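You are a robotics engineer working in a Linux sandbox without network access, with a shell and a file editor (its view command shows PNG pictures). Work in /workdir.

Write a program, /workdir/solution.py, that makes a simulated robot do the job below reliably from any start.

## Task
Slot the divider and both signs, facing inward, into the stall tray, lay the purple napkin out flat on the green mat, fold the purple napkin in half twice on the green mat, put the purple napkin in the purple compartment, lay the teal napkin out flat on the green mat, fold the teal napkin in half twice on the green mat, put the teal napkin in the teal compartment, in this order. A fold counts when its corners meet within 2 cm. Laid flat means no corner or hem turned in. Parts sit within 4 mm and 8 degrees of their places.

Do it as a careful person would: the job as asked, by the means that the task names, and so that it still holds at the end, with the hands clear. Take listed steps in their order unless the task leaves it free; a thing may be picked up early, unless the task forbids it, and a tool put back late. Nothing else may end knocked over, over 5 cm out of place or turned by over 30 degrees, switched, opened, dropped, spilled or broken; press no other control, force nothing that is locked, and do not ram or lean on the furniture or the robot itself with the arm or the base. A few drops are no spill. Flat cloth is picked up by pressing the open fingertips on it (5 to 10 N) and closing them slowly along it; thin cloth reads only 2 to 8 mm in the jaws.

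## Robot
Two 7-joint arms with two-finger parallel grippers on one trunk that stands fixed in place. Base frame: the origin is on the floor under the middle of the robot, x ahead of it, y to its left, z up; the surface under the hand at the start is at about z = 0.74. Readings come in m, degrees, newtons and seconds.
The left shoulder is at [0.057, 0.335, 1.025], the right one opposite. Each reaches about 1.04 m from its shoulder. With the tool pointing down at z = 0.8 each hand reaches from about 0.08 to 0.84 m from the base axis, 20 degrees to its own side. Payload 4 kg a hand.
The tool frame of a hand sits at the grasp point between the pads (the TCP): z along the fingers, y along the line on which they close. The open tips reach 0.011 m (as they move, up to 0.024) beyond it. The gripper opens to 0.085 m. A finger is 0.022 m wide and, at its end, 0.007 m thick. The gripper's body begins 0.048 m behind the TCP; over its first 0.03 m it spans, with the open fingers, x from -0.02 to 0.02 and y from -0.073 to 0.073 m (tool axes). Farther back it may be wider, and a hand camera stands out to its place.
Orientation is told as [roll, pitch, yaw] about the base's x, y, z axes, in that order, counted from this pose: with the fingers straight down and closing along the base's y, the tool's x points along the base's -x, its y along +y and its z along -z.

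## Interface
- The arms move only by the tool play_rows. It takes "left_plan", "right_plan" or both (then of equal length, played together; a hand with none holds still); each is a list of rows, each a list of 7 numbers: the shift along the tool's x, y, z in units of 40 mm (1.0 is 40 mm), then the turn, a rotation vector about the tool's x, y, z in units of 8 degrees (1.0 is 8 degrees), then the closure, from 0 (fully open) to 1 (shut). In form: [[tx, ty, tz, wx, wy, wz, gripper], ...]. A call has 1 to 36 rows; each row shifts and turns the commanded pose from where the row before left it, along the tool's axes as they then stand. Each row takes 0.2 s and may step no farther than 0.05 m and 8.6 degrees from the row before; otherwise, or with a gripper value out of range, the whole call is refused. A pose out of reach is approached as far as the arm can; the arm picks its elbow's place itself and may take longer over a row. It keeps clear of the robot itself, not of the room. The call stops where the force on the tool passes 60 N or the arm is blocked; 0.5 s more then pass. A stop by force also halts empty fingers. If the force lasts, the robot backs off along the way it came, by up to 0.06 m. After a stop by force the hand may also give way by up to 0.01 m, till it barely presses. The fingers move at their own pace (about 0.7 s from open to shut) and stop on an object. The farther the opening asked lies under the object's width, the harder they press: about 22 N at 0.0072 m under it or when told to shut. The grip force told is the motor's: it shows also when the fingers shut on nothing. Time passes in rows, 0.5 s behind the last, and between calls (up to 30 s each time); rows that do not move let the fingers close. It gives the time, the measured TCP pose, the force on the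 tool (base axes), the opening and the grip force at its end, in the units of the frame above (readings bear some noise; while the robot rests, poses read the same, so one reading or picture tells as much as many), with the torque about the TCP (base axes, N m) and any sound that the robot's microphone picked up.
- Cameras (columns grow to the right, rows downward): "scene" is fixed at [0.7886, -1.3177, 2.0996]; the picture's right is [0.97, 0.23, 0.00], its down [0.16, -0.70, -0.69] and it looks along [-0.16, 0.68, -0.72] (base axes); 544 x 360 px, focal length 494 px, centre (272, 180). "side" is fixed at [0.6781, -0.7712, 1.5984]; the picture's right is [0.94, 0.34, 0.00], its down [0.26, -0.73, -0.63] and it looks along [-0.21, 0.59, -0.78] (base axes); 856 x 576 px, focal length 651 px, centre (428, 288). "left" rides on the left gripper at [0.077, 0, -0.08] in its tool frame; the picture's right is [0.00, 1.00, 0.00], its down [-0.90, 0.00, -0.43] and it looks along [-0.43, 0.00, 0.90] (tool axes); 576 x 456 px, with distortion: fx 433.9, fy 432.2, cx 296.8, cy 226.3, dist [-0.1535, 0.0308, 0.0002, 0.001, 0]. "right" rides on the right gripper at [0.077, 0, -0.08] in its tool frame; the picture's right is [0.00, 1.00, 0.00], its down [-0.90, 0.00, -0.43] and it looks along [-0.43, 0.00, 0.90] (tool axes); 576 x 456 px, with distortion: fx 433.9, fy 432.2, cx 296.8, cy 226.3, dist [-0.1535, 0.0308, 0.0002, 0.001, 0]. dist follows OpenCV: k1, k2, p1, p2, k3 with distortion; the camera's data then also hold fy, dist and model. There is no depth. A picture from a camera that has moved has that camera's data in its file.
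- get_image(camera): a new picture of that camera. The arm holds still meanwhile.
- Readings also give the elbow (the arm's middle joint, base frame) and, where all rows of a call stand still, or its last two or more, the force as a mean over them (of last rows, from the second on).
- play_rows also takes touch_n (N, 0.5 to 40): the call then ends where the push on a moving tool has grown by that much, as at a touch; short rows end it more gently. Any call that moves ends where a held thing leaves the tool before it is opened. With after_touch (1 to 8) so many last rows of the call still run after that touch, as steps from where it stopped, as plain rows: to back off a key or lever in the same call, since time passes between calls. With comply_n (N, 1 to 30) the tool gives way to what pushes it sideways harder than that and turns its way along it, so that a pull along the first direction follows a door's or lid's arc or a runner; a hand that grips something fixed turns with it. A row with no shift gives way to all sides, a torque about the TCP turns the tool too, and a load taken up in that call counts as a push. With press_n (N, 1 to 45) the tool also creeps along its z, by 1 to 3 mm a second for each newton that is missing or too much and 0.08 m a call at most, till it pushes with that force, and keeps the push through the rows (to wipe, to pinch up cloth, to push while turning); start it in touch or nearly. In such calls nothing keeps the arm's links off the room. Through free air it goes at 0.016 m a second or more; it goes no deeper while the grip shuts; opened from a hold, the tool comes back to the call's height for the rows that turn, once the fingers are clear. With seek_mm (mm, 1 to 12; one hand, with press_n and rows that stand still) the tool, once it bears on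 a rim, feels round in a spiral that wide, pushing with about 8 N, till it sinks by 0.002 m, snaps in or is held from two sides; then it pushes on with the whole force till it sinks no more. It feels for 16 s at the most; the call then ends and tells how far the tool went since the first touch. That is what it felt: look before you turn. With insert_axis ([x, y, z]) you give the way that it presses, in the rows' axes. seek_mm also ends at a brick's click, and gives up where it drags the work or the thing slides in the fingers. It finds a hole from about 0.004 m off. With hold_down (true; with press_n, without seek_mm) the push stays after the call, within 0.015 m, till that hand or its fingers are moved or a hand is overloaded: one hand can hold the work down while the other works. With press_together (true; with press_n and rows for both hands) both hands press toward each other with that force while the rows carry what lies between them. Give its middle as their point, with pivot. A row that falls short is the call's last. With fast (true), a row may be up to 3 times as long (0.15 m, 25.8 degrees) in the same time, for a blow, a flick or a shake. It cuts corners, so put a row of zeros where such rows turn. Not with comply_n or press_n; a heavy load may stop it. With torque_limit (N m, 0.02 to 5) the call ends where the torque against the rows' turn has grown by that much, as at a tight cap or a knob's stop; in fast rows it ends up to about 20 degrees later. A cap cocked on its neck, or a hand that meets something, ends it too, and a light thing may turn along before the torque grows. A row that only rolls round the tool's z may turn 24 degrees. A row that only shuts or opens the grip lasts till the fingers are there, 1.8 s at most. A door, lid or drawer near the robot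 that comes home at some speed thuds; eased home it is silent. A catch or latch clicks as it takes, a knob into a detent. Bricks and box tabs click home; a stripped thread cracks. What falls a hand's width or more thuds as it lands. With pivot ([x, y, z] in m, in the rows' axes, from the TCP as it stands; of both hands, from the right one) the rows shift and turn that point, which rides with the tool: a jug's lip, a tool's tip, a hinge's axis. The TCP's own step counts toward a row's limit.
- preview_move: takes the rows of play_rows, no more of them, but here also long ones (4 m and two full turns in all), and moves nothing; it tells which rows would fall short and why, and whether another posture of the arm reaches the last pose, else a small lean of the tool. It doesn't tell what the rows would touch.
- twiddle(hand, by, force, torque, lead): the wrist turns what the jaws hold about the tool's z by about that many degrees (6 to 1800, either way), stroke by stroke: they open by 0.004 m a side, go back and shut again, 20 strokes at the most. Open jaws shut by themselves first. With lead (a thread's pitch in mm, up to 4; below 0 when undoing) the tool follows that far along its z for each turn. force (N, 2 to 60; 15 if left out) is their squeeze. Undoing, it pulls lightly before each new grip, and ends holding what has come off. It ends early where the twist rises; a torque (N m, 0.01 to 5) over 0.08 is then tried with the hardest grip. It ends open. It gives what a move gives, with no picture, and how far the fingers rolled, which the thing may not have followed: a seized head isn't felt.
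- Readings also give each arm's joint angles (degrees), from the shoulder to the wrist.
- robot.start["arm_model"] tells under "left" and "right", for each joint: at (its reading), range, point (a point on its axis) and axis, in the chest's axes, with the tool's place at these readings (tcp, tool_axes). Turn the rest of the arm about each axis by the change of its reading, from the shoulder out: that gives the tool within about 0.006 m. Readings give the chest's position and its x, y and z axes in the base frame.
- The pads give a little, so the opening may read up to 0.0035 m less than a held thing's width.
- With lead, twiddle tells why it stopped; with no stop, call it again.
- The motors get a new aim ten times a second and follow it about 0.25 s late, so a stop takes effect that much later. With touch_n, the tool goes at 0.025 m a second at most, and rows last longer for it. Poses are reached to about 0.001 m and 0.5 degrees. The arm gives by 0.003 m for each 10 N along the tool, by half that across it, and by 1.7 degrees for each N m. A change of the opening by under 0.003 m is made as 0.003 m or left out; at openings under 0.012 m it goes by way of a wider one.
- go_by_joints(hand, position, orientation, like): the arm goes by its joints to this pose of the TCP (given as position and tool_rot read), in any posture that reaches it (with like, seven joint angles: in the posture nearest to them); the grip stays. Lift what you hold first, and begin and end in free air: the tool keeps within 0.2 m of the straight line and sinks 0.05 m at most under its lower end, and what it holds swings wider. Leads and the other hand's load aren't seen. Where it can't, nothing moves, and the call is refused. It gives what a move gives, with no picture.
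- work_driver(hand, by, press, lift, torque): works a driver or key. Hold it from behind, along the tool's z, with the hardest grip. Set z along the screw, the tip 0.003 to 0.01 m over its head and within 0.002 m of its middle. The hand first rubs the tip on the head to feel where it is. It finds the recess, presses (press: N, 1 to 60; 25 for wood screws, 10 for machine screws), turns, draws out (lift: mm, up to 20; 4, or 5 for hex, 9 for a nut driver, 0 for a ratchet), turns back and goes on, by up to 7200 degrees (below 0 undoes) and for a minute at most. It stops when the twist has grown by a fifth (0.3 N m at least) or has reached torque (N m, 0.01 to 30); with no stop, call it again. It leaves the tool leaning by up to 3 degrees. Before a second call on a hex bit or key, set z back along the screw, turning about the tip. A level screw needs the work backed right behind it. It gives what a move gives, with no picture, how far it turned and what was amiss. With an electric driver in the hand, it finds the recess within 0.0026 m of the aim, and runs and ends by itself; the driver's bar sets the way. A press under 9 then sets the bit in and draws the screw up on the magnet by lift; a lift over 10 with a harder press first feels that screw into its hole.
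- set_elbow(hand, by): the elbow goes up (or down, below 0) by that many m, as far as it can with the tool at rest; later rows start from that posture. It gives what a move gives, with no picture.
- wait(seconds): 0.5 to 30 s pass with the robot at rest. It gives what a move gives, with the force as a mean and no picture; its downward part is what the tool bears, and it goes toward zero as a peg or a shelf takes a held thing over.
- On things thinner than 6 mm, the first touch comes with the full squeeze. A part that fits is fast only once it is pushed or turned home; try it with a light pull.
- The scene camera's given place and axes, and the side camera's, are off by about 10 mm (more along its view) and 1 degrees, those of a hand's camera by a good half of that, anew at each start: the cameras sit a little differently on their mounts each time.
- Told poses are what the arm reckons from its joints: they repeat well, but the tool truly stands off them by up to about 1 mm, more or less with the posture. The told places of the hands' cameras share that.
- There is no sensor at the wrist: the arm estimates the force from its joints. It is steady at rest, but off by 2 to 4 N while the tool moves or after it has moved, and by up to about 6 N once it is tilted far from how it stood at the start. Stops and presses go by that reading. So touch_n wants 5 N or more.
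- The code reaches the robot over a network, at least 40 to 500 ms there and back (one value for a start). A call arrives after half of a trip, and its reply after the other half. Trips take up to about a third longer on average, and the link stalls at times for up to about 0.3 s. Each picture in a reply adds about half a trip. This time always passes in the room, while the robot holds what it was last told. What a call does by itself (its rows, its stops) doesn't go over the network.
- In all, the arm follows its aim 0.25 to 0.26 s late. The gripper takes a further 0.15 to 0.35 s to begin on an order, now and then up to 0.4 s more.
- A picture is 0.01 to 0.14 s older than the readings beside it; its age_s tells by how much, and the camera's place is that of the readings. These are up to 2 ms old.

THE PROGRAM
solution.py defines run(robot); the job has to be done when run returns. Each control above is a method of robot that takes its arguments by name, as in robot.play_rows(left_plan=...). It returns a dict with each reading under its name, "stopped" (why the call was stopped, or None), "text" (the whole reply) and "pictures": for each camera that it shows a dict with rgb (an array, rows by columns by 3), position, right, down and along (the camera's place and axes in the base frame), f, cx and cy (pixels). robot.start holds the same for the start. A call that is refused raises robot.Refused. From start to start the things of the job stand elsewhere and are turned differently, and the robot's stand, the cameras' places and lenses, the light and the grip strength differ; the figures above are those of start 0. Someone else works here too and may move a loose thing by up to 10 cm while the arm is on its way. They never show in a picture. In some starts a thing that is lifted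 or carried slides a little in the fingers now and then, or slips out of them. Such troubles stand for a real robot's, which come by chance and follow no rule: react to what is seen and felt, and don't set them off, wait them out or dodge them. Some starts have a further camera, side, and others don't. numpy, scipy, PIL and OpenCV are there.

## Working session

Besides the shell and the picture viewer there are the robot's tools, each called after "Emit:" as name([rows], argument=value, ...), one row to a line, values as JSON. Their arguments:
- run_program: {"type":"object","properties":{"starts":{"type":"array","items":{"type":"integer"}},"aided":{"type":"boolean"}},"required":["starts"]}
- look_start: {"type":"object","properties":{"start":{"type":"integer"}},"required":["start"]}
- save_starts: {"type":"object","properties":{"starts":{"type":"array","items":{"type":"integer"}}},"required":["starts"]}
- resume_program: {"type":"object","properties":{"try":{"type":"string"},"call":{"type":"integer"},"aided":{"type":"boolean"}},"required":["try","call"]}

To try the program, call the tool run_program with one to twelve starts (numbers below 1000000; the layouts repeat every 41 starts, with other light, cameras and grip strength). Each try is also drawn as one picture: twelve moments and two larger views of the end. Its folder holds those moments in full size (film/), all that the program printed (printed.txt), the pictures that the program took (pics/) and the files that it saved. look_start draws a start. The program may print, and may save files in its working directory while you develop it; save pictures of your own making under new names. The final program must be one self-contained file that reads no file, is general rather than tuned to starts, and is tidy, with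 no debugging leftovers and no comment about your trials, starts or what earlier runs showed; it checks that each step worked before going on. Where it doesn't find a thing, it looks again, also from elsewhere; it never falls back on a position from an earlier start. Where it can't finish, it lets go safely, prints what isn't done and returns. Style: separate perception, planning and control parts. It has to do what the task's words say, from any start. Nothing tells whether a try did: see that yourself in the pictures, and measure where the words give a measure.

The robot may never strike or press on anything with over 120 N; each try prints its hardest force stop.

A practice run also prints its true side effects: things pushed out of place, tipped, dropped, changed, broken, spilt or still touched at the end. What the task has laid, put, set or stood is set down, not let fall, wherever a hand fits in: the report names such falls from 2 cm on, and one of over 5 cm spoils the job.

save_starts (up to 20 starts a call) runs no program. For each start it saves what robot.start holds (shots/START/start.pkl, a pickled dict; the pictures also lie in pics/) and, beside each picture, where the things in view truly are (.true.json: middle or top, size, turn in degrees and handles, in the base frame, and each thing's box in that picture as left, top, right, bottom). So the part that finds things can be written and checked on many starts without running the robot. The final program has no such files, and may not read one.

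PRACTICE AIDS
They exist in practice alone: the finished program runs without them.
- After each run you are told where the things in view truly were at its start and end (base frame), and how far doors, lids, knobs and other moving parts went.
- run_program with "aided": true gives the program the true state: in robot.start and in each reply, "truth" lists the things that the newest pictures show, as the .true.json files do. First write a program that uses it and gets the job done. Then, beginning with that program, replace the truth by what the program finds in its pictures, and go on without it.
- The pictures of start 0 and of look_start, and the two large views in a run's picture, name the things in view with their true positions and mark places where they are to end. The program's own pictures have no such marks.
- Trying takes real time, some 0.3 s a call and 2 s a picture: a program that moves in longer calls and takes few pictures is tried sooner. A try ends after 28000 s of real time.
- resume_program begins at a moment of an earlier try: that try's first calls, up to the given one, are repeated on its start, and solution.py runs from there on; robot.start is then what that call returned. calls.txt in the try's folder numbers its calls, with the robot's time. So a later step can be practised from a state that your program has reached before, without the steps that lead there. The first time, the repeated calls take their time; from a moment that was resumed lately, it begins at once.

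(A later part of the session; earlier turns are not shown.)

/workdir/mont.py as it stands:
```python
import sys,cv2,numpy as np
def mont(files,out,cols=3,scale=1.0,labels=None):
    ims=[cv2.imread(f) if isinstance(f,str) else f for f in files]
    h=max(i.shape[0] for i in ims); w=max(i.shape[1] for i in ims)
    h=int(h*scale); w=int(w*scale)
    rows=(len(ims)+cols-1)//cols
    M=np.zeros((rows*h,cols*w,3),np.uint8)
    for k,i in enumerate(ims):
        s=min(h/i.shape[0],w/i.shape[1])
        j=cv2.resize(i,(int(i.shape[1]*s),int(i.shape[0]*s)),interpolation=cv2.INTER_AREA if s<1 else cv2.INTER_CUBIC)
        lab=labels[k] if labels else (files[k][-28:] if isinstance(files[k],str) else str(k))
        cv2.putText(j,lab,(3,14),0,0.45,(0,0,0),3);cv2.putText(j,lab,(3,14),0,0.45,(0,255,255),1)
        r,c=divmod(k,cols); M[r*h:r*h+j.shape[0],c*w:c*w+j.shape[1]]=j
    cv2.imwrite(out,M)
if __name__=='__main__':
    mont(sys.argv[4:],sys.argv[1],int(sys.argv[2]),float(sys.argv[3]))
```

```bash
cd /workdir && cat vc.py; echo ------; cat v32.py; echo -----; cat cl.py; cat st.py; cat sq.py
```

```text
HELP=True
def cloth_only():
    def fit(s,part):
        if s.bench.tray is None: s.bench.locate_tray('right')
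    Fitter.fit=fit
    Folder._check_packet=lambda s,size:None
def pick(s,names): return pick1(s,names) if len(names)%2 else names[(STARTS.index(D.start)*2+(s.colour=='teal')+STARTS.index(D.start)*2//len(names))%len(names)]
def rewrap(fn,g):
    def w(s):
        D.tag=s.colour+' '+fn
        try: g(s)
        finally: log(fn.upper(),getattr(s,'v',''),s.colour,corners(s.colour))
    setattr(Folder,fn,w)
def snap(s,what,cam='right'):
    s.cameras.picture(cam); t=true(s.colour+' napkin')
    if t:
        k=np.array(t['own_corners'])*1000; tip=s.arms.pose('right').tips*1000
        log('  snap',what,D.pic[:3],' '.join('(%d,%d,%d)'%tuple(np.round(p)) for p in k-k.mean(0)),'mid',np.round(k.mean(0)-tip))
def lay_down(self, paths):
    for stage, step in enumerate((0.015, 0.02, 0.012, 0.007, 0.03)[:len(paths["right"])]):
        if stage==0 and len(paths)==1: snap(self,'pinched')
        self.arms.move({hand: path[stage] for hand, path in paths.items()}, step=step)
        if len(paths)==1 and stage in(1,2): snap(self,['','hang','laid'][stage],'right')
def pick2(s,names,other): return names[(STARTS.index(D.start)*2+(s.colour=='teal'))//len(other)%len(names)]
def pick1(s,names): return names[(STARTS.index(D.start)*2+(s.colour=='teal'))%len(names)]
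def put_away(self):
    bench,arms=self.bench,self.arms
    place = self.packet.place; x = self.packet.span_x(0.03)[0] + 0.063; edge=self.packet.span_y(x)[0]; w=0.04; self.v='a'
    pinch = Pose.tips_at(place.at(x, edge-0.008+w/2), place.yaw + 180, opening=w)
    arms.travel({"right": pinch.moved(0.04 * Z)}); arms.press_on_table({"right": pinch}, 10); arms.pinch(['right'],10,0.085)
    self._lay_down({"right": stow_path(pinch, bench.tray, self.colour)})
    bench.look("right", bench.tray.at(COMPARTMENT_X[self.colour]), 180.0, 0.3)
def snap2(s,what,cam,ref):
    s.cameras.picture(cam); t=true(s.colour+' napkin')
    if t:
        k=(np.array(t['own_corners'])-ref)@s.packet.place.axes*1000
        log('  snap',what,D.pic[:3],' '.join('(%d,%d,%d)'%tuple(np.round(p)) for p in k))
def put_away_b(self,w=0.048):
    bench,arms=self.bench,self.arms; self.v='b'
    place = self.packet.place; x = self.packet.span_x(0.03)[0] + 0.063; edge=self.packet.span_y(x)[0]
    pinch = Pose.tips_at(place.at(x, edge-0.008+w/2), place.yaw + 180, opening=w)
    arms.travel({"right": pinch.moved(0.04 * Z)}); arms.press_on_table({"right": pinch}, 10)
    h=arms.pose('right'); ws=list(np.arange(w-0.006,0.003,-0.006))+[0]*5; lag=[w]+ws
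    arms.go('right',h,h,*[h.opened(a).moved(place.axes[:,1]*(w-b)/2) for a,b in zip(ws,lag)],press_n=10); log('   pinch',[arms.width('right')])
    pinch=pinch.moved(place.axes[:,1]*w/2)
    self._lay_down({"right": stow_path(pinch, bench.tray, self.colour)})
    bench.look("right", bench.tray.at(COMPARTMENT_X[self.colour]), 180.0, 0.3)
def splayed(p,v): return Pose.tips_at(p.tips,p.yaw,p.lean+v,p.opening)
------
STARTS=[1,2,3,4,5,6,7,8,13,15,18,37]
def fold_twice(self):
    v=self.v=pick(self,'JKL'); f=12
    pk=self.packet; place, mat, arms = pk.place, self.bench.mat, self.arms
    near,far=pk.span_x(0.0); ex,ey=place.axes[:,0],place.axes[:,1]
    ys={'left':np.mean(pk.span_y(near+0.014,0.008)),'right':np.mean(pk.span_y(far-0.03,0.008))}
    lift,wh={'J':(.03,.03),'K':(.05,.03),'L':(.04,.057)}[v]; wf=.03
    S=far-0.021-near-0.012; slide=S-np.sqrt(S*S-(lift+0.006)**2)
    cfg={'left':(near+0.02,0.0,-7),'right':(far-0.021,180.0,11)}; H=list(cfg); W={'left':wh,'right':wf}
    def at(h,z=0.0,o=None):
        x,yaw,sp=cfg[h]; return Pose.tips_at(place.at(x,ys[h],TABLE+z),place.yaw+yaw,sp*ex,W[h] if o is None else o)
    ref=place.at(near,ys['left'])
    arms.reset_posture('right',replace(at('right',0.19),lean=UPRIGHT).moved(ex*0.03-0.12*ey),25)
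    arms.reset_posture('left',replace(at('left',0.19),lean=UPRIGHT).moved(-ex*0.02+0.2*ey),25)
    arms.move({h:[at(h,0.12).moved(ex*0.03*np.sign(cfg[h][2])),at(h,0.05)] for h in H})
    arms.press_on_table({h:at(h) for h in H},f); arms.pinch(['right'],f,0.085)
    arms.go('right',at('right',lift/2,0.0).moved(-slide/4*ex),at('right',lift,0.0).moved(-slide*ex),step=0.01)
    snap2(self,'seed','left',ref)
    arms.pinch(['left'],f,0.085)
    snap2(self,'pinched','left',ref)
    goal=fold_place(mat); paths={}; mid=(near+far)/2
    lags={'left':(wh-0.03)*0.4,'right':0.0}
    for h in H:
        x,yaw,sp=cfg[h]; lag=lags[h]
        path=fold_path(splayed(at(h,0,0.034),-sp*ex),(x-mid)*ex+(ys[h]-ys['left'])*ey,goal.at(0.0,0.13),-ey,place.yaw+yaw,22)
        for st in range(5):
            for i,p in enumerate(path[st]):
                k=0 if st<2 or (st==2 and i==0) else 0.6 if (st==2 and i==1) else 1
                path[st][i]=splayed(p,sp*ex).moved(lag*(k*ey-np.sqrt(1-k*k)*Z))
        paths[h]=path
    arms.move({h:[at(h,lift+0.01,0.0)] for h in H},step=0.012); snap2(self,'half','left',ref)
    for stage, step in enumerate((0.015, 0.02, 0.012, 0.007, 0.03)):
        arms.move({hand: path[stage] for hand, path in paths.items()}, step=step)
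        if stage==1: snap2(self,'hang','left',arms.pose('left').tips-0.018*ex)
    arms.go('left',arms.pose('left').moved([-0.02,0.2,0.05]))
    self._look_at_packet(goal.shifted(0.0,-0.05))
def put_away(self):
    bench,arms=self.bench,self.arms; v=self.v=pick2(self,'lno','JKL'); tray=bench.tray; cx=COMPARTMENT_X[self.colour]
    place = self.packet.place; near,far=self.packet.span_x(0.0); x = near + 0.064; edge=self.packet.span_y(x)[0]; ref=place.at(near,edge+0.135)
    w,off,lean,low={'l':(.04,.008,25,.014),'n':(.04,.008,8,.009),'o':(.052,.008,25,.014)}[v]
    pinch = Pose.tips_at(place.at(x, edge-off+w/2), place.yaw + 180, opening=w)
    arms.travel({"right": pinch.moved(0.04 * Z)}); arms.press_on_table({"right": pinch}, 10); arms.pinch(['right'],10,0.085)
    snap2(self,'stowpinch','right',ref)
    def pose(y,z,o=0.0): return Pose.tips_at(tray.at(cx-0.002,y,TABLE+z),tray.yaw+180,-lean*tray.axes[:,1],o)
    arms.go('right',pinch.opened(0.0).moved(0.012*Z),pose(0.125,0.056),pose(0.07,0.058),step=0.012); snap2(self,'stowhang','right',arms.pose('right').tips-0.066*X)
    arms.go('right',pose(0.02,0.04),pose(-0.025,low+0.004),pose(-0.05,low),step=0.012); down=pose(-0.05,low,CLOTH_RELEASE)
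    arms.go('right',down, down.moved(-0.045 * down.axes[:, 2]),step=0.007)
    bench.look("right", bench.tray.at(COMPARTMENT_X[self.colour]), 180.0, 0.3)
def variant(robot):
    cloth_only(); rewrap('fold_twice',fold_twice); rewrap('put_away',put_away); globals()['EMPTY_WIDTH']=0.0006
-----
import glob,re,sys,os
n=sys.argv[1] if len(sys.argv)>1 else sorted(os.listdir('runs'))[-1][:3]; full=len(sys.argv)>2
rows=[]
for r in sorted(glob.glob(f'runs/{n}_*')):
    cur=[]; txt=open(r+'/log.txt').read()
    for l in txt.splitlines():
        l=re.sub(r'^\[ *\d+\] +','',l)
        if l.startswith('LAY_OUT'): cur=[r[9:].replace('start','s')+l[8]]; rows.append(cur)
        elif l.startswith('pinch'): cur.append('w'+','.join('%.1f'%(float(x)*1000) for x in re.findall(r'[\d.]+',l)))
        elif l.startswith('FOLD_ONCE'): cur.append('F1 '+re.search(r'GAP (\d+)',l).group(1))
        elif l.startswith(('FOLD_TWICE','PUT_AWAY')): cur.append(re.sub(r'FOLD_TWICE|PUT_AWAY| purple| teal| open [\d.]+| span.*','',l).strip().replace('GAP','G').replace('top ','t'))
        elif l.startswith('snap') and full: cur.append('\n      '+l[5:])
    if 'Error' in txt: print(r,txt[-500:])
    p=open(r+'/printed.txt').read()[:90]
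    if p.strip(): print(r,p)
for c in sorted(rows,key=lambda c:[x[0] for x in c if ' G ' in x][:1]): print(' | '.join(c))
import glob,re,sys,numpy as np
def K(l):
    k=np.array([[int(x) for x in m] for m in re.findall(r'\((-?\d+),(-?\d+),(-?\d+)\)',l)])[:4].astype(float); return k-k.mean(0)
def G(k): return np.linalg.norm(k[:,None]-k[None],axis=2).max()
f=lambda k,n=2:' '.join('(%3d,%3d)'%tuple(p[:2] if n==2 else p[[0,2]]*[1,-1]) for p in k)
rows=[]
for n in sys.argv[1:]:
  for r in sorted(glob.glob(f'runs/{n}_*')):
    for l in open(r+'/log.txt'):
        if 'FOLD_TWICE' in l: a=K(l) if '(' in l else None; va=l.split('FOLD_TWICE')[1].split()[0]
        if 'snap stowpinch' in l: b=K(l)
        if 'snap stowhang' in l: c=K(l)
        if 'PUT_AWAY' in l and G(a)<26:
            d=K(l); rows.append((l.split('PUT_AWAY')[1].split()[0],r[5:].replace('_start','s'),va,'G%2d'%G(a),'pinch+',f(b-a),'G%2d'%G(b),'hang G%2d'%G(c),'end+',f(d-b),'G%2d'%G(d)))
for r in sorted(rows): print(*r)
# python sq.py run scale n 15t 37p ... : n pictures from the first snap of that napkin on
import glob,sys,pickle
from mont import mont
run,scale,n=sys.argv[1],float(sys.argv[2]),int(sys.argv[3]); fs=[]
for a in sys.argv[4:]:
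    al=[f for f in sorted(glob.glob(f'runs/{run}_start{a[:-1]}/[0-9]*.png')) if (t:=pickle.load(open(f[:-3]+'pkl','rb'))[-1])[:1]==a[-1] and ('twice' in t or 'put' in t)]
    fs+=(al+al[-1:]*n)[:n]
mont(fs,'v/a.png',n,scale)
```

```bash
cd /workdir && python cl.py 029 | cut -c1-230 && python cl.py 032 full | grep -A7 "| L " | cut -c1-200
```

```text
runs/029_start18 Stopped: the right hand does not get to where it is sent. Not done: fold the purple napkin
runs/029_start2 Stopped: the folded purple napkin cannot be made out. Not done: fold the purple napkin in 
runs/029_start8 Stopped: the left hand does not get to where it is sent. Not done: fold the teal napkin in
s1p | w2.0,2.0 | F1 6 | w2.0,2.5 | A (-2,-1,1) (-5,-10,0) (3,4,0) (4,8,0) t30 G 21 | w2.0 | b (-12,-16,7) (4,-1,5) (6,6,5) (0,10,5) t30 G 30
s13p | w1.6,1.6 | F1 1 | w2.0,2.9 | A (0,-3,2) (-5,-7,0) (1,6,1) (3,2,1) t26 G 15 | w1.6 | b (-1,-8,7) (-7,-3,5) (2,11,5) (6,1,6) t52 G 20
s37t | w1.9,1.9 | F1 5 | w1.9,2.9 | A (-5,-1,1) (-1,-7,0) (4,6,0) (3,3,0) t20 G 15 | w1.9 | b (-6,0,6) (4,-3,5) (1,2,6) (1,2,6) t25 G 10
s4t | w1.5,1.5 | F1 1 | w2.5,2.8 | A (0,1,1) (-4,-9,0) (3,6,0) (1,1,1) t15 G 17 | w1.9 | b (-2,-1,6) (-1,-7,5) (3,6,5) (0,2,6) t32 G 13
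s6p | w1.6,1.6 | F1 5 | w2.3,2.1 | A (0,0,2) (1,1,0) (4,5,0) (-5,-5,1) t13 G 14 | w3.2 | b (1,-5,11) (0,4,5) (2,9,5) (-3,-9,6) t21 G 19
s7t | w1.7,1.7 | F1 1 | w1.9,2.9 | A (-4,-2,1) (0,-7,0) (6,8,0) (-2,0,1) t31 G 17 | w1.9 | b (-7,-6,6) (-5,-7,5) (11,10,5) (1,3,6) t32 G 25
s1t | w2.0,2.0 | F1 6 | w2.0,3.1 | B (0,2,2) (7,-13,0) (-5,5,0) (-2,6,2) t20 G 22 | w2.0 | b (-6,-2,19) (12,-10,13) (-5,5,18) (-2,5,21) t29 G 24
s13t | w1.6,1.6 | F1 1 | w2.3,2.0 | B (-6,2,2) (3,-4,0) (7,3,1) (-5,0,1) t12 G 14 | w2.0 | b (-7,-2,7) (6,0,5) (5,1,6) (-4,0,6) t26 G 13
s18p | w1.6,3.2 | F1 4 | B (0,139,1) (3,-140,1) (0,-140,0) (-3,139,0) t12 G 4
s3p | w1.5,1.5 | F1 3 | w2.5,2.0 | B (0,-2,2) (-9,-9,1) (0,4,0) (8,5,1) t26 G 23 | w2.0 | b (-2,-5,7) (-5,-4,6) (-1,4,6) (9,5,6) t24 G 17
s6t | w1.6,2.1 | F1 2 | w3.2,2.8 | B (-6,-3,2) (4,-1,0) (4,2,0) (-2,1,0) t15 G 12 | w2.3 | b (-6,-6,8) (4,2,5) (0,1,5) (0,3,5) t23 G 13
s8p | w1.4,3.2 | F1 1 | w2.2,2.9 | B (-12,-7,1) (-7,-7,0) (4,3,0) (14,12,0) t28 G 33 | w2.2 | b (-20,-21,5) (-6,-4,5) (3,7,5) (24,18,5) t35 G 60
s15p | w1.6,2.0 | F1 5 | w2.0,2.7 | C (-13,-1,20) (-7,-1,0) (15,1,1) (5,2,21) t44 G 34 | w2.0 | b (-44,-34,8) (-39,-24,5) (-3,26,43) (88,31,41) t56 G 152
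s2p | w2.0,2.0 | F1 3 | w1.6,1.6 | C (-47,-3,5) (-40,-3,0) (-19,5,22) (106,2,28) t30 G 155
s3t | w1.5,1.5 | F1 1 | w1.5,1.5 | C (2,2,1) (-1,-6,0) (0,2,0) (1,1,1) t18 G 9 | w2.0 | b (-13,-11,5) (-1,-3,6) (8,12,5) (5,2,7) t40 G 32
s5p | w1.6,2.4 | F1 4 | w2.0,2.0 | C (-29,-3,10) (-30,-2,0) (-9,4,14) (68,1,0) t36 G 99 | w1.6 | b (-66,-31,5) (-55,-21,5) (-1,37,74) (123,16,34) t74 G 198
s8t | w1.4,1.4 | F1 1 | w2.2,2.2 | C (-15,19,14) (-14,-28,13) (0,-40,0) (29,49,0) t155 G 94
s15t | w1.6,1.6 | F1 1 | w1.6,2.7 | D (-3,2,1) (0,-5,0) (4,1,1) (-2,2,1) t16 G 9 | w2.4 | b (-9,-4,7) (9,1,5) (3,2,6) (-2,0,6) t26 G 20
s37p | w1.9,1.9 | F1 4 | w1.9,2.4 | D (-2,0,1) (-4,-5,0) (1,2,1) (6,3,1) t19 G 14 | w1.9 | b (-4,-2,5) (2,0,5) (-1,1,6) (2,2,6) t23 G 8
s4p | w1.9,1.5 | F1 4 | w1.9,1.9 | D (3,0,2) (-3,-2,0) (-1,2,1) (2,0,1) t17 G 7 | w1.9 | b (-2,-5,7) (2,3,5) (-6,3,6) (6,0,6) t26 G 12
s5t | w2.0,1.6 | F1 1 | w2.4,2.0 | D (-3,2,1) (1,-4,0) (2,-2,1) (-1,4,1) t16 G 8 | w2.4 | b (-5,0,7) (3,-2,5) (1,-2,6) (1,6,6) t25 G 9
s7p | w1.7,1.7 | F1 3 | w1.7,1.9 | D (2,0,2) (-3,-3,0) (-3,3,0) (3,0,2) t16 G 8 | w1.9 | b (-1,-6,9) (0,0,5) (-4,4,5) (6,0,8) t26 G 12
s18p | w1.6,2.4 | F1 3 | L (1,140,1) (1,-138,1) (0,-140,0) (-1,139,0) t10 G 3
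s2p | w2.0,1.6 | F1 3 | w1.6 | 
      seed 068 (19,131,1) (26,-138,1) (22,-135,0) (20,137,0) | w2.3 | 
      pinched 070 (-9,104,7) (5,-110,1) (1,-107,0) (-6,104,3) | 
      half 072 (-10,85,1) (8,-93,1) (3,-90,0) (-6,84,0) | 
      hang 075 (0,35,-99) (10,-13,-107) (4,-4,-108) (9,14,-107) | L (-4,0,3) (5,-1,0) (-1,-1,1) (0,2,2) t26 G 10 | w2.0 | 
      stowpinch 088 (1,-41,1) (13,-41,0) (5,-42,0) (7,-39,1) | 
      stowhang 090 (-5,62,-34) (10,70,-55) (2,70,-54) (11,68,-53) | l (-9,-10,6) (7,4,5) (-5,2,6) (6,3,6) t32 G 22
s3t | w1.5,2.0 | F1 5 | w2.0 | 
      seed 137 (30,136,1) (28,-137,1) (25,-136,0) (23,136,0) | w2.0 | 
      pinched 139 (0,105,12) (5,-107,1) (4,-111,0) (-4,99,0) | 
      half 141 (0,91,1) (2,-85,1) (2,-89,0) (-5,83,0) | 
      hang 144 (3,37,-95) (11,-16,-105) (7,-10,-108) (3,25,-100) | L (-3,-1,13) (4,-4,10) (2,4,14) (-3,0,13) t31 G 10 | w2.0 | 
      stowpinch 157 (6,-35,5) (13,-34,3) (11,-28,5) (7,-31,4) | 
      stowhang 159 (6,73,-41) (8,74,-53) (4,79,-54) (8,76,-51) | n (-6,-9,9) (10,8,10) (-1,2,9) (-3,-2,8) t38 G 24
s37t | w1.6,1.9 | F1 3 | w1.6 | 
      seed 137 (23,137,1) (25,-136,1) (21,-138,0) (19,136,0) | w2.4 | 
      pinched 139 (-8,106,1) (0,-105,1) (-2,-111,0) (-4,104,0) | 
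      half 141 (-11,93,1) (-2,-90,1) (-2,-102,0) (-9,90,0) | 
      hang 144 (-1,27,-104) (2,-23,-103) (0,-17,-118) (-1,5,-106) | L (-4,0,3) (3,-6,0) (2,9,7) (-2,-1,3) t26 G 17 | w1.9 | 
      stowpinch 157 (-4,-35,2) (9,-40,0) (6,-26,4) (0,-36,2) | 
      stowhang 159 (-7,70,-47) (5,62,-54) (1,81,-53) (-2,73,-50) | n (-12,-7,6) (12,-1,5) (4,9,8) (-4,-1,6) t39 G 25
s5p | w1.6,1.6 | F1 4 | w1.6 | 
      seed 065 (24,137,1) (22,-136,1) (19,-136,0) (21,137,0) | w2.0 | 
      pinched 067 (-7,105,1) (2,-107,1) (0,-109,0) (-6,100,0) | 
      half 069 (-2,94,0) (6,-93,1) (2,-95,0) (-4,86,0) | 
      hang 072 (1,31,-97) (11,-10,-109) (5,-11,-111) (4,31,-98) | L (0,1,5) (0,-4,0) (1,4,0) (-1,-2,3) t21 G 9 | w2.0 | 
      stowpinch 086 (8,-36,2) (12,-41,0) (8,-33,0) (6,-39,2) | 
      stowhang 088 (-5,64,-31) (11,68,-55) (5,75,-55) (1,67,-46) | o (-7,-9,7) (11,5,5) (-1,7,5) (-2,-3,7) t31 G 24
s6t | w2.1,2.1 | F1 6 | w2.1 | 
      seed 140 (31,136,1) (28,-137,1) (25,-136,0) (21,136,0) | w2.1 | 
      pinched 142 (-1,107,4) (5,-108,2) (4,-109,0) (-5,101,0) | 
      half 144 (2,100,0) (-2,-87,1) (-2,-92,0) (-6,94,0) | 
      hang 147 (0,30,-99) (10,-17,-106) (5,-11,-110) (-4,27,-101) | L (-1,1,4) (2,-5,0) (5,3,0) (-6,0,3) t33 G 12 | w2.1 | 
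      stowpinch 160 (0,-33,1) (9,-37,0) (10,-30,0) (-3,-34,0) | 
      stowhang 162 (-7,69,-46) (5,73,-54) (2,80,-54) (-6,75,-51) | l (-9,-8,6) (8,1,5) (4,6,6) (-4,1,6) t54 G 20
s8p | w1.4,1.4 | F1 4 | w1.4 | 
      seed 065 (17,132,1) (25,-136,0) (27,-137,0) (13,136,0) | w2.5 | 
      pinched 067 (-19,95,7) (1,-109,1) (4,-110,0) (-13,96,0) | 
      half 069 (-15,82,0) (2,-91,0) (3,-92,0) (-12,85,0) | 
      hang 072 (-6,22,-94) (9,-17,-107) (10,-16,-110) (-5,16,-100) | L (-11,-8,8) (9,4,0) (9,5,0) (-7,-2,8) t33 G 26 | w3.6 | 
      stowpinch 085 (4,-37,3) (28,-32,0) (26,-30,1) (12,-32,1) | 
      stowhang 087 (11,68,-45) (28,77,-54) (30,79,-54) (18,73,-49) | n (-15,-7,7) (17,3,5) (6,4,5) (-7,-1,8) t43 G 34
```

```bash
cd /workdir && cat v30.py; python cl.py 030 | cut -c1-230
```

```text
STARTS=[1,2,3,4,5,6,7,8,13,15,18,37]
def fold_twice(self):
    v=self.v=pick(self,'DEF'); f=12
    pk=self.packet; place, mat, arms = pk.place, self.bench.mat, self.arms
    near,far=pk.span_x(0.0); ex,ey=place.axes[:,0],place.axes[:,1]
    cfg={'left':(near+0.016,0.0,-9),'right':(far-0.021,180.0,6)}; H=list(cfg)
    ys={'left':np.mean(pk.span_y(near+0.014,0.008)),'right':np.mean(pk.span_y(far-0.03,0.008))}
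    wf,seed={'D':(.057,.042),'E':(.057,.030),'F':(.044,.028)}[v]; W={'left':.030,'right':wf}
    def at(h,z=0.0,o=None):
        x,yaw,sp=cfg[h]; return Pose.tips_at(place.at(x,ys[h],TABLE+z),place.yaw+yaw,sp*ex,W[h] if o is None else o)
    for h in H[::-1]:
        arms.reset_posture(h,replace(at(h,0.17),lean=UPRIGHT).moved(ex*0.07*np.sign(cfg[h][2])),25)
    arms.move({h:[at(h,0.12).moved(ex*0.03*np.sign(cfg[h][2])),at(h,0.05)] for h in H})
    ref=place.at(near,ys['left'])
    arms.press_on_table({'right':at('right')},f); p=arms.pose('right'); arms.go('right',p,p,*[p.opened(seed)]*3,press_n=f)
    arms.press_on_table({'left':at('left')},f); snap2(self,'seed','left',ref)
    arms.pinch(H,f,0.085)
    snap2(self,'pinched','left',ref)
    goal=fold_place(mat); paths={}
    for h in H:
        x,yaw,sp=cfg[h]; mid=(near+far)/2; lag=(W[h]-0.03)/2*0.8
        path=fold_path(splayed(at(h,0,0.034),-sp*ex),(x-mid)*ex+(ys[h]-ys['left'])*ey,goal.at(0.0,0.13),-ey,place.yaw+yaw,22)
        for st in range(5):
            for i,p in enumerate(path[st]):
                k=0 if st<2 or (st==2 and i==0) else 0.6 if (st==2 and i==1) else 1
                path[st][i]=splayed(p,sp*ex).moved(lag*(k*ey-np.sqrt(1-k*k)*Z))
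        paths[h]=path
    for stage, step in enumerate((0.015, 0.02, 0.012, 0.007, 0.03)):
        arms.move({hand: path[stage] for hand, path in paths.items()}, step=step)
        if stage==1: snap2(self,'hang','left',arms.pose('left').tips-0.018*ex)
    arms.go('left',arms.pose('left').moved([-0.02,0.2,0.05]))
    self._look_at_packet(goal.shifted(0.0,-0.05))
def put_away(self):
    bench,arms=self.bench,self.arms; v=self.v=pick2(self,'agh','DEF')
    w,off={'a':(.04,.008),'g':(.03,.006),'h':(.032,.006)}[v]
    place = self.packet.place; x = self.packet.span_x(0.03)[0] + 0.063; edge=self.packet.span_y(x)[0]
    pinch = Pose.tips_at(place.at(x, edge-off+w/2), place.yaw + 180, opening=w); ref=place.at(x-0.063,edge+0.135)
    arms.travel({"right": pinch.moved(0.04 * Z)}); arms.press_on_table({"right": pinch}, 10)
    if v=='h':
        h=arms.pose('right'); ws=list(np.arange(w-0.006,0.003,-0.006))+[0]*5; lag=[w]+ws
        arms.go('right',h,h,*[h.opened(a).moved(place.axes[:,1]*(w-b)/2) for a,b in zip(ws,lag)],press_n=10); log('   pinch',[arms.width('right')])
        pinch=pinch.moved(place.axes[:,1]*w/2)
    else: arms.pinch(['right'],10,0.085)
    snap2(self,'stowpinch','right',ref)
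    for stage,(poses,step) in enumerate(zip(stow_path(pinch, bench.tray, self.colour),(0.015, 0.02, 0.012, 0.007))):
        arms.go('right',*poses,step=step)
        if stage==0: snap2(self,'stowhang','right',arms.pose('right').tips-0.063*X)
    bench.look("right", bench.tray.at(COMPARTMENT_X[self.colour]), 180.0, 0.3)
def variant(robot):
    cloth_only(); rewrap('fold_twice',fold_twice); rewrap('put_away',put_away); globals()['EMPTY_WIDTH']=0.0006
runs/030_start13 Stopped: the teal napkin does not stay in place. Not done: fold the teal napkin in half; f
runs/030_start18 Stopped: it found no way there; nothing moved. Not done: fold the teal napkin in half agai
s13t
s13t
s13t
s13t | F1 272
s1p | w2.0,2.0 | F1 2 | w1.7,2.8 | D (-8,-9,1) (-14,-12,1) (14,15,0) (8,5,2) t35 G 40 | w2.0 | a (-14,-21,5) (-3,1,5) (10,16,5) (6,4,8) t35 G 44
s13p | w1.6,2.0 | F1 4 | w2.0,2.0 | D (-12,-5,2) (-12,-15,0) (6,8,0) (17,12,0) t30 G 41 | w0.7 | h (-32,2,0) (-19,-49,0) (22,21,0) (31,23,2) t63 G 89
s15p | w2.0,1.6 | F1 4 | w1.6,2.4 | D (-6,2,0) (0,-8,0) (8,1,0) (-3,4,0) t16 G 15 | w2.0 | a (-18,-12,5) (11,1,5) (12,7,5) (-4,4,5) t30 G 36
s18t | w2.0,2.0 | F1 1 | D (0,140,1) (0,-139,1) (1,-140,0) (-1,139,0) t9 G 1
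s2t | w1.6,2.0 | F1 3 | w1.6,2.0 | D (-3,-2,2) (-2,-4,0) (1,3,1) (4,3,1) t27 G 10 | w1.6 | g (-12,-9,12) (-9,0,8) (5,4,43) (15,4,43) t60 G 44
s3t | w1.5,1.5 | F1 6 | w1.5,3.2 | D (1,7,1) (-1,-7,0) (4,3,1) (-5,-3,1) t11 G 15 | w1.5 | g (-19,-21,7) (-6,-16,5) (17,21,5) (7,17,5) t37 G 56
s37t | w1.6,1.6 | F1 2 | w1.9,2.9 | D (0,2,1) (-3,-5,0) (-2,-2,0) (5,4,1) t14 G 12 | w1.6 | g (-4,-6,6) (0,0,5) (-2,0,6) (6,6,6) t26 G 17
s4t | w1.9,1.5 | F1 3 | w1.9,1.9 | D (-6,0,1) (5,-1,0) (7,3,0) (-5,-2,1) t19 G 14 | w1.9 | h (-9,-1,6) (10,2,5) (5,3,6) (-6,-3,5) t29 G 20
s8p | w1.4,1.4 | F1 6 | w1.4,4.7 | D (2,4,1) (-5,-12,0) (3,4,0) (-1,4,1) t26 G 19 | w2.2 | g (-5,-4,7) (1,-6,5) (4,5,6) (0,4,6) t27 G 14
s1t | w1.7,2.0 | F1 2 | w1.7,2.8 | E (-10,-6,1) (-9,-15,0) (8,10,0) (10,11,0) t31 G 32 | w1.7 | a (-22,-26,8) (-8,-16,5) (13,22,5) (16,20,6) t39 G 60
s15t | w1.6,1.6 | F1 1 | w1.6,2.4 | E (-24,-5,7) (-30,-26,0) (20,4,0) (34,26,0) t32 G 83 | w1.6 | a (-45,-48,24) (-25,-43,21) (-20,30,75) (92,62,52) t75 G 179
s5p | w2.0,2.0 | F1 3 | w2.0,2.8 | E (0,2,1) (2,-3,0) (0,2,1) (-2,0,1) t13 G 6 | w2.0 | h (-4,-4,6) (7,1,5) (0,3,5) (-3,-1,5) t25 G 13
s6p | w1.6,1.6 | F1 3 | w1.6,2.1 | E (-10,-8,6) (-15,-14,0) (4,8,8) (21,14,9) t24 G 47 | w1.6 | a (-46,-29,5) (-32,-12,5) (33,22,47) (45,21,50) t50 G 114
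s7p | w1.7,1.9 | F1 3 | w1.9,2.4 | E (-1,0,2) (-3,-5,0) (4,6,0) (0,-1,1) t19 G 13 | w1.7 | g (-24,-17,5) (-15,-8,5) (21,13,30) (18,12,29) t34 G 60
s8t | w1.4,1.4 | F1 3 | w1.4,2.9 | E (0,4,1) (-3,-12,0) (4,2,0) (0,6,1) t20 G 19 | w2.2 | h (-8,-4,6) (2,-6,5) (6,5,5) (-1,5,6) t27 G 18
s18p | w1.6,2.0 | F1 7 | w1.6,2.0 | F (-27,-18,1) (-14,-18,0) (17,13,0) (22,22,6) t34 G 64 | w1.6 | a (-29,-24,5) (-12,-20,5) (18,27,33) (25,18,46) t46 G 80
s2p | w1.6,1.6 | F1 1 | w3.1,2.0 | F (-2,1,1) (-2,-8,0) (2,2,0) (3,5,0) t25 G 15 | w2.0 | a (-9,-5,6) (5,-2,5) (2,2,5) (2,5,5) t30 G 15
s3p | w2.0,1.5 | F1 1 | w2.0,1.5 | F (-47,-21,0) (-43,-18,0) (31,28,0) (58,11,10) t58 G 111 | w1.5 | g (-69,-65,22) (-54,-40,5) (112,70,66) (10,34,33) t67 G 103
s37p | w1.6,1.6 | F1 2 | w1.9,1.9 | F (1,4,4) (0,-6,0) (-2,0,0) (0,2,0) t15 G 11 | w1.6 | g (-1,-5,6) (2,-9,5) (0,7,5) (0,7,6) t39 G 16
s4p | w1.5,1.5 | F1 3 | w1.9,1.5 | F (-1,0,2) (-2,-6,0) (1,2,0) (2,2,1) t22 G 9 | w1.5 | h (-17,-17,6) (-10,-10,5) (11,16,17) (17,11,24) t52 G 48
s5t | w1.6,1.6 | F1 2 | w1.6,2.8 | F (-1,3,2) (2,-6,0) (0,2,0) (-1,1,1) t14 G 10 | w2.0 | a (-5,1,6) (8,-2,5) (0,0,5) (-2,1,6) t21 G 14
s6t | w2.1,2.1 | F1 3 | w1.6,2.1 | F (1,3,1) (-2,-7,0) (0,2,1) (1,2,1) t16 G 10 | w2.1 | a (-12,-7,5) (3,-4,5) (4,7,6) (5,5,6) t38 G 21
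s7t | w1.7,1.7 | F1 1 | w1.9,2.4 | F (-2,0,1) (-1,-7,0) (1,3,0) (1,4,1) t27 G 12 | w1.9 | g (-11,-9,5) (6,0,5) (2,4,6) (1,5,6) t29 G 20
```

```bash
cd /workdir && sed -n 1,60p v31.py; echo ------; cat v28.py; python cl.py 028 full | cut -c1-200 | head -60
```

```text
STARTS=[1,2,3,4,5,6,7,8,13,15,18,37,9,10,11,12,14,16,17,19,20,21,22,23]
def fold_twice(self):
    v=self.v=pick(self,'GHIX'); f=12
    pk=self.packet; place, mat, arms = pk.place, self.bench.mat, self.arms
    near,far=pk.span_x(0.0); ex,ey=place.axes[:,0],place.axes[:,1]
    ys={'left':np.mean(pk.span_y(near+0.014,0.008)),'right':np.mean(pk.span_y(far-0.03,0.008))}
    lift,wh={'G':(.03,.03),'H':(.05,.03),'I':(.04,.044),'X':(0,.03)}[v]; wf=.044 if v=='X' else .03
    S=far-0.021-near; slide=S-np.sqrt(S*S-(lift+0.012)**2) if lift else 0
    cfg={'left':(near+0.017+slide,0.0,-7) if v!='X' else (near+0.014,270.0,0),'right':(far-0.021,180.0,9)}; H=list(cfg); W={'left':wh,'right':wf}
    def at(h,z=0.0,o=None):
        x,yaw,sp=cfg[h]; return Pose.tips_at(place.at(x,ys[h],TABLE+z),place.yaw+yaw,sp*ex,W[h] if o is None else o)
    ref=place.at(near,ys['left'])
    arms.reset_posture('right',replace(at('right',0.19),lean=UPRIGHT).moved(ex*0.03-0.12*ey),25)
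    arms.reset_posture('left',replace(at('left',0.19),lean=UPRIGHT).moved(-ex*0.02+0.2*ey),25)
    if v!='X':
        arms.go('right',at('right',0.1),at('right',0.05)); arms.press_on_table({'right':at('right')},f); arms.pinch(['right'],f,0.085)
        arms.go('right',at('right',lift,0.0),step=0.01)
        arms.go('left',at('left',0.12).moved(-0.03*ex),at('left',0.05)); snap2(self,'seed','left',ref)
        arms.press_on_table({'left':at('left')},f); arms.pinch(['left'],f,0.085)
    else:
        arms.go('left',at('left',0.1),at('left',0.05)); snap2(self,'seed','left',ref); arms.press_on_table({'left':at('left')},f); arms.pinch(['left'],f,0.085)
        cfg['left']=(near+0.014,270.0,-13); arms.go('left',at('left',0.003,0.0))
        arms.go('right',at('right',0.12).moved(0.03*ex),at('right',0.05)); arms.press_on_table({'right':at('right')},f); arms.pinch(['right'],f,0.085)
    snap2(self,'pinched','left',ref)
    goal=fold_place(mat); paths={}; mid=(near+far)/2
    if v!='X': cfg['left']=(near+0.017+0.002,0.0,-7)
    lags={'left':(wh-0.03)*0.4,'right':0.0} if v!='X' else {'left':-0.008,'right':0.006}
    for h in H:
        x,yaw,sp=cfg[h]; lag=lags[h]
        path=fold_path(splayed(at(h,0,0.034),-sp*ex),(x-mid)*ex+(ys[h]-ys['left'])*ey,goal.at(0.0,0.13),-ey,place.yaw+yaw,22)
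        for st in range(5):
            for i,p in enumerate(path[st]):
                k=0 if st<2 or (st==2 and i==0) else 0.6 if (st==2 and i==1) else 1
                path[st][i]=splayed(p,sp*ex).moved(lag*(k*ey-np.sqrt(1-k*k)*Z))
        paths[h]=path
    if lift: arms.move({h:[at(h,lift+0.01,0.0)] for h in H},step=0.012)
    for stage, step in enumerate((0.015, 0.02, 0.012, 0.007, 0.03)):
        arms.move({hand: path[stage] for hand, path in paths.items()}, step=step)
        if stage==1: snap2(self,'hang','left',arms.pose('left').tips-0.018*ex)
    arms.go('left',arms.pose('left').moved([-0.02,0.2,0.05]))
    self._look_at_packet(goal.shifted(0.0,-0.05))
def put_away(self):
    bench,arms=self.bench,self.arms; v=self.v=pick2(self,'lmc','GHIX'); tray=bench.tray; cx=COMPARTMENT_X[self.colour]
    place = self.packet.place; near,far=self.packet.span_x(0.0); x = near + 0.066; edge=self.packet.span_y(x)[0]; ref=place.at(near,edge+0.135)
    if v=='c':
        d=np.array([1,-1,0])/2**.5; w=0.044
        xx=self.packet.span_x(edge+0.03,0.008)[1]; yy=self.packet.span_y(xx-0.03,0.008)[0]
        pinch=Pose.tips_at(place.to_base(np.array([xx,yy,TABLE])-d*(w/2+0.002)),place.yaw+225,opening=w)
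    else:
        w,off={'l':(.04,.008),'m':(.036,.006)}[v]
        pinch = Pose.tips_at(place.at(x, edge-off+w/2), place.yaw + 180, opening=w)
    arms.travel({"right": pinch.moved(0.04 * Z)}); arms.press_on_table({"right": pinch}, 10)
    if v=='m':
        h=arms.pose('right'); ws=list(np.arange(w-0.006,0.003,-0.006))+[0]*5; lag=[w]+ws
        arms.go('right',h,h,*[h.opened(a).moved(place.axes[:,1]*(w-b)/2) for a,b in zip(ws,lag)],press_n=10); log('   pinch',[arms.width('right')])
        pinch=pinch.moved(place.axes[:,1]*w/2)
    else: arms.pinch(['right'],10,0.085)
    snap2(self,'stowpinch','right',ref)
    if v=='c':
        def pose(s,z,o=0.0): return Pose.tips_at(tray.to_base(np.array([cx,0,TABLE+z])+d*s),tray.yaw+225,22*tray.axes@d,o)
------
STARTS=[1,2,3,4,5,6,7,8,13,15,18,37]
def snap2(s,what,cam,ref):
    s.cameras.picture(cam); t=true(s.colour+' napkin')
    if t:
        k=(np.array(t['own_corners'])-ref)@s.packet.place.axes*1000
        log('  snap',what,D.pic[:3],' '.join('(%d,%d,%d)'%tuple(np.round(p)) for p in k))
def fold_twice(self):
    v=self.v=pick(self,'abcdef')
    w,off={'a':(.030,-.001),'b':(.044,-.015),'c':(.044,-.001),'d':(.030,.013),'e':(.044,-.008),'f':(.057,-.014)}[v]; d=w+off
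    pk=self.packet; place, mat, arms = pk.place, self.bench.mat, self.arms
    near,far=pk.span_x(-0.11); ex,ey=place.axes[:,0],place.axes[:,1]
    hn,hf=('left','right') if mat.y<0.06 else ('right','left')
    cfg={hn:(near+0.016,0.0 if hn=='left' else 360.0,-7),hf:(far-0.022,180.0,7)}
    if v=='e': hn='right'; cfg={'right':(near+0.055,180.0,0)}
    def pose(h,s,z,lean=0,o=0.0):
        x,yaw,sp=cfg[h]; y0,y1=pk.span_y(x,0.008); S=y1-y0-2*d
        return Pose.tips_at(place.at(x,y0+off+w/2+s*S,TABLE+z),place.yaw+yaw,sp*ex+lean*ey,o)
    H=list(cfg); R=0.14-d
    for h in H:
        p=pose(h,0,0.12,0,w); arms.travel({h:p.moved(ex*0.04*np.sign(cfg[h][2]))})
    arms.move({h:[pose(h,0,0.05,0,w)] for h in H})
    ref=place.at(near,pk.span_y(near+0.016)[0])
    arms.press_on_table({h:pose(h,0,0,0,w) for h in H},12); arms.pinch(H,12,0.085)
    snap2(self,'pinched',hn,ref)
    arms.move({h:[pose(h,0.01,0.008),pose(h,0.2,0.4*R)] for h in H},step=0.012); snap2(self,'raised',hn,ref)
    arms.move({h:[pose(h,0.5,R-0.015,5),pose(h,0.725,0.68*R,20),pose(h,0.925,0.27*R,30),pose(h,1,0.008,30)] for h in H},step=0.012)
    snap2(self,'laid',hn,ref)
    arms.move({h:[pose(h,1,0.008,30,0.016),pose(h,1,0.008,30,0.016).moved(0.025*ey+0.008*Z)] for h in H},step=0.007)
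    arms.move({h:[pose(h,1,0.04,15,0.016).moved(0.035*ey),pose(h,1,0.13,0,0.016).moved(0.03*ey+ex*0.03*np.sign(cfg[h][2]))] for h in H},step=0.03)
    self._look_at_packet(place.shifted(0,0.055))
def variant(robot):
    cloth_only(); rewrap('fold_twice',fold_twice); rewrap('put_away',put_away); globals()['EMPTY_WIDTH']=0.0006
runs/028_start1 Stopped: the left hand does not get to where it is sent. Not done: fold the purple napkin 
runs/028_start15 Stopped: the left hand does not get to where it is sent. Not done: fold the purple napkin 
runs/028_start18 Stopped: the right hand does not get to where it is sent. Not done: fold the purple napkin
runs/028_start2 Stopped: the left hand does not get to where it is sent. Not done: fold the purple napkin 
runs/028_start3 Stopped: the right hand does not get to where it is sent. Not done: fold the teal napkin i
runs/028_start37 Stopped: the right hand does not get to where it is sent. Not done: fold the purple napkin
runs/028_start5 Stopped: the left hand does not get to where it is sent. Not done: fold the purple napkin 
runs/028_start6 Stopped: the left hand does not get to where it is sent. Not done: lay the teal napkin out
runs/028_start7 Stopped: the left hand does not get to where it is sent. Not done: fold the purple napkin 
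runs/028_start8 Stopped: the left hand does not get to where it is sent. Not done: fold the teal napkin in
s6t
s1p | w2.0,2.0 | F1 2 | w2.0,2.0 | 
      pinched 065 (-6,259,1) (4,13,2) (2,13,0) (-6,258,0) | 
      raised 067 (-5,260,1) (0,58,36) (-2,58,34) (-4,259,0) | a (-1,21,1) (2,-19,31) (1,-20,29) (-1,19,0) t47 G 50
s13p | w1.6,2.0 | F1 1 | w1.6,2.0 | 
      pinched 064 (-1,264,1) (2,15,11) (2,15,0) (-2,263,0) | 
      raised 066 (-2,264,1) (-2,55,49) (-1,55,38) (-2,264,0) | 
      laid 068 (-1,266,1) (1,242,17) (1,235,6) (-3,264,0) | a (-1,11,1) (3,-1,2) (0,-21,10) (-3,10,0) t14 G 34 | w2.0 | a (-4,11,5) (4,-1,7) (1,-21,14) (-1,12,5) t25 G 35
s13t | w2.0,1.6 | F1 4 | w1.6,1.6 | 
      pinched 130 (6,258,1) (3,9,8) (3,9,0) (2,258,0) | 
      raised 132 (5,258,1) (-1,49,46) (-2,49,38) (2,257,0) | 
      laid 134 (7,262,1) (2,234,14) (1,230,7) (3,259,0) | b (3,15,1) (0,-7,6) (-1,-19,9) (0,12,0) t16 G 35 | w2.0 | a (-1,14,6) (2,-6,10) (1,-19,14) (-2,12,5) t26 G 34
s37p | w1.9,1.9 | F1 2 | w1.9,1.6 | 
      pinched 065 (-11,257,1) (2,6,4) (4,7,0) (-11,256,0) | 
      raised 067 (-8,260,1) (-3,53,40) (-1,53,36) (-8,259,0) | b (-2,19,1) (2,-17,17) (4,-18,14) (-4,16,0) t32 G 40
s4p | w1.9,1.5 | F1 2 | w1.5,1.5 | 
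      pinched 065 (3,256,0) (5,11,1) (3,11,0) (4,257,0) | 
      raised 067 (2,256,1) (0,49,38) (-2,49,37) (3,255,0) | 
      laid 069 (4,260,1) (1,230,7) (0,230,6) (4,258,0) | b (0,14,1) (0,-9,9) (-1,-16,11) (0,12,0) t15 G 31 | w1.9 | a (-1,16,6) (1,-14,15) (-1,-16,13) (1,15,5) t25 G 33
s2p | w2.0,2.0 | F1 4 | w1.6,2.3 | 
      pinched 069 (-4,253,1) (5,20,1) (6,19,0) (-7,251,0) | 
      raised 071 (-1,253,1) (2,60,32) (3,57,31) (-4,251,0) | 
      laid 073 (0,255,1) (4,215,7) (4,212,7) (-5,251,0) | c (0,22,1) (2,-20,9) (1,-21,9) (-5,17,0) t21 G 44
s4t | w1.9,1.5 | F1 5 | w1.9,2.8 | 
      pinched 134 (1,258,1) (9,24,2) (6,21,0) (0,257,0) | 
      raised 136 (-1,257,1) (5,56,32) (6,41,18) (-2,256,0) | 
      laid 138 (0,260,1) (6,216,8) (8,207,20) (-2,257,0) | c (-3,21,1) (5,-19,8) (4,-20,9) (-5,17,0) t18 G 43 | w1.9 | a (-9,16,6) (8,-18,14) (6,-17,8) (-5,20,5) t33 G 42
s7p | w1.7,1.9 | F1 2 | w1.9,2.4 | 
      pinched 066 (-11,252,1) (6,18,1) (6,18,0) (-8,252,0) | 
      raised 068 (-7,255,1) (1,63,30) (2,63,29) (-4,254,0) | 
      laid 070 (-6,256,1) (3,215,7) (3,214,6) (-5,254,0) | c (-6,23,1) (6,-21,13) (5,-24,13) (-4,22,0) t20 G 51
s15p | w1.6,2.0 | F1 4 | w1.6,1.2 | 
      pinched 065 (-11,260,1) (6,14,0) (7,16,0) (-4,264,0) | 
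      raised 067 (-7,267,1) (2,58,24) (7,22,8) (-2,268,0) | 
      laid 069 (-5,272,1) (3,212,9) (2,219,16) (-2,270,0) | d (-3,34,1) (3,-30,13) (0,-34,21) (-1,30,0) t26 G 70
s5p | w1.6,1.6 | F1 4 | w1.6,2.0 | 
      pinched 065 (-5,264,1) (3,16,1) (6,19,0) (-4,263,0) | 
      raised 067 (-6,267,1) (1,60,23) (16,24,6) (-6,266,0) | d (-13,57,0) (-4,-27,37) (31,-87,0) (-14,55,0) t57 G 151
s3p | w2.0,1.5 | F1 2 | w2.0 | 
      pinched 063 (-2,259,0) (23,4,16) (23,-4,24) (-1,259,0) | 
      raised 065 (0,259,1) (17,43,49) (18,34,57) (0,260,0) | 
      laid 067 (0,262,1) (16,227,22) (14,229,34) (1,261,0) | e (-9,12,1) (12,-13,19) (6,-10,26) (-9,10,0) t32 G 38 | w1.5 | a (-9,8,6) (14,-4,22) (1,-10,23) (-7,7,5) t37 G 31
s8p | w1.4,1.4 | F1 3 | w2.2 | 
      pinched 063 (-8,259,0) (20,25,30) (17,-4,0) (-9,258,0) | 
      raised 065 (-6,263,1) (29,76,48) (14,28,33) (-8,260,0) | 
      laid 067 (-4,267,1) (17,243,13) (16,202,18) (-7,263,0) | e (-8,21,1) (12,-1,1) (7,-36,28) (-11,17,0) t29 G 65 | w2.2 | a (-10,20,6) (10,-1,6) (10,-32,38) (-11,13,5) t38 G 65
s18p | w1.6,1.6 | F1 3 | w2.0,2.4 | 
      pinched 067 (5,252,1) (4,16,14) (3,16,0) (2,250,0) | 
      raised 069 (5,254,1) (-2,50,42) (-3,49,28) (3,251,0) | f (4,45,1) (-1,-39,66) (-3,-48,54) (1,42,0) t66 G 107
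s3t | w1.5,2.0 | F1 1 | w2.0,2.0 | 
```

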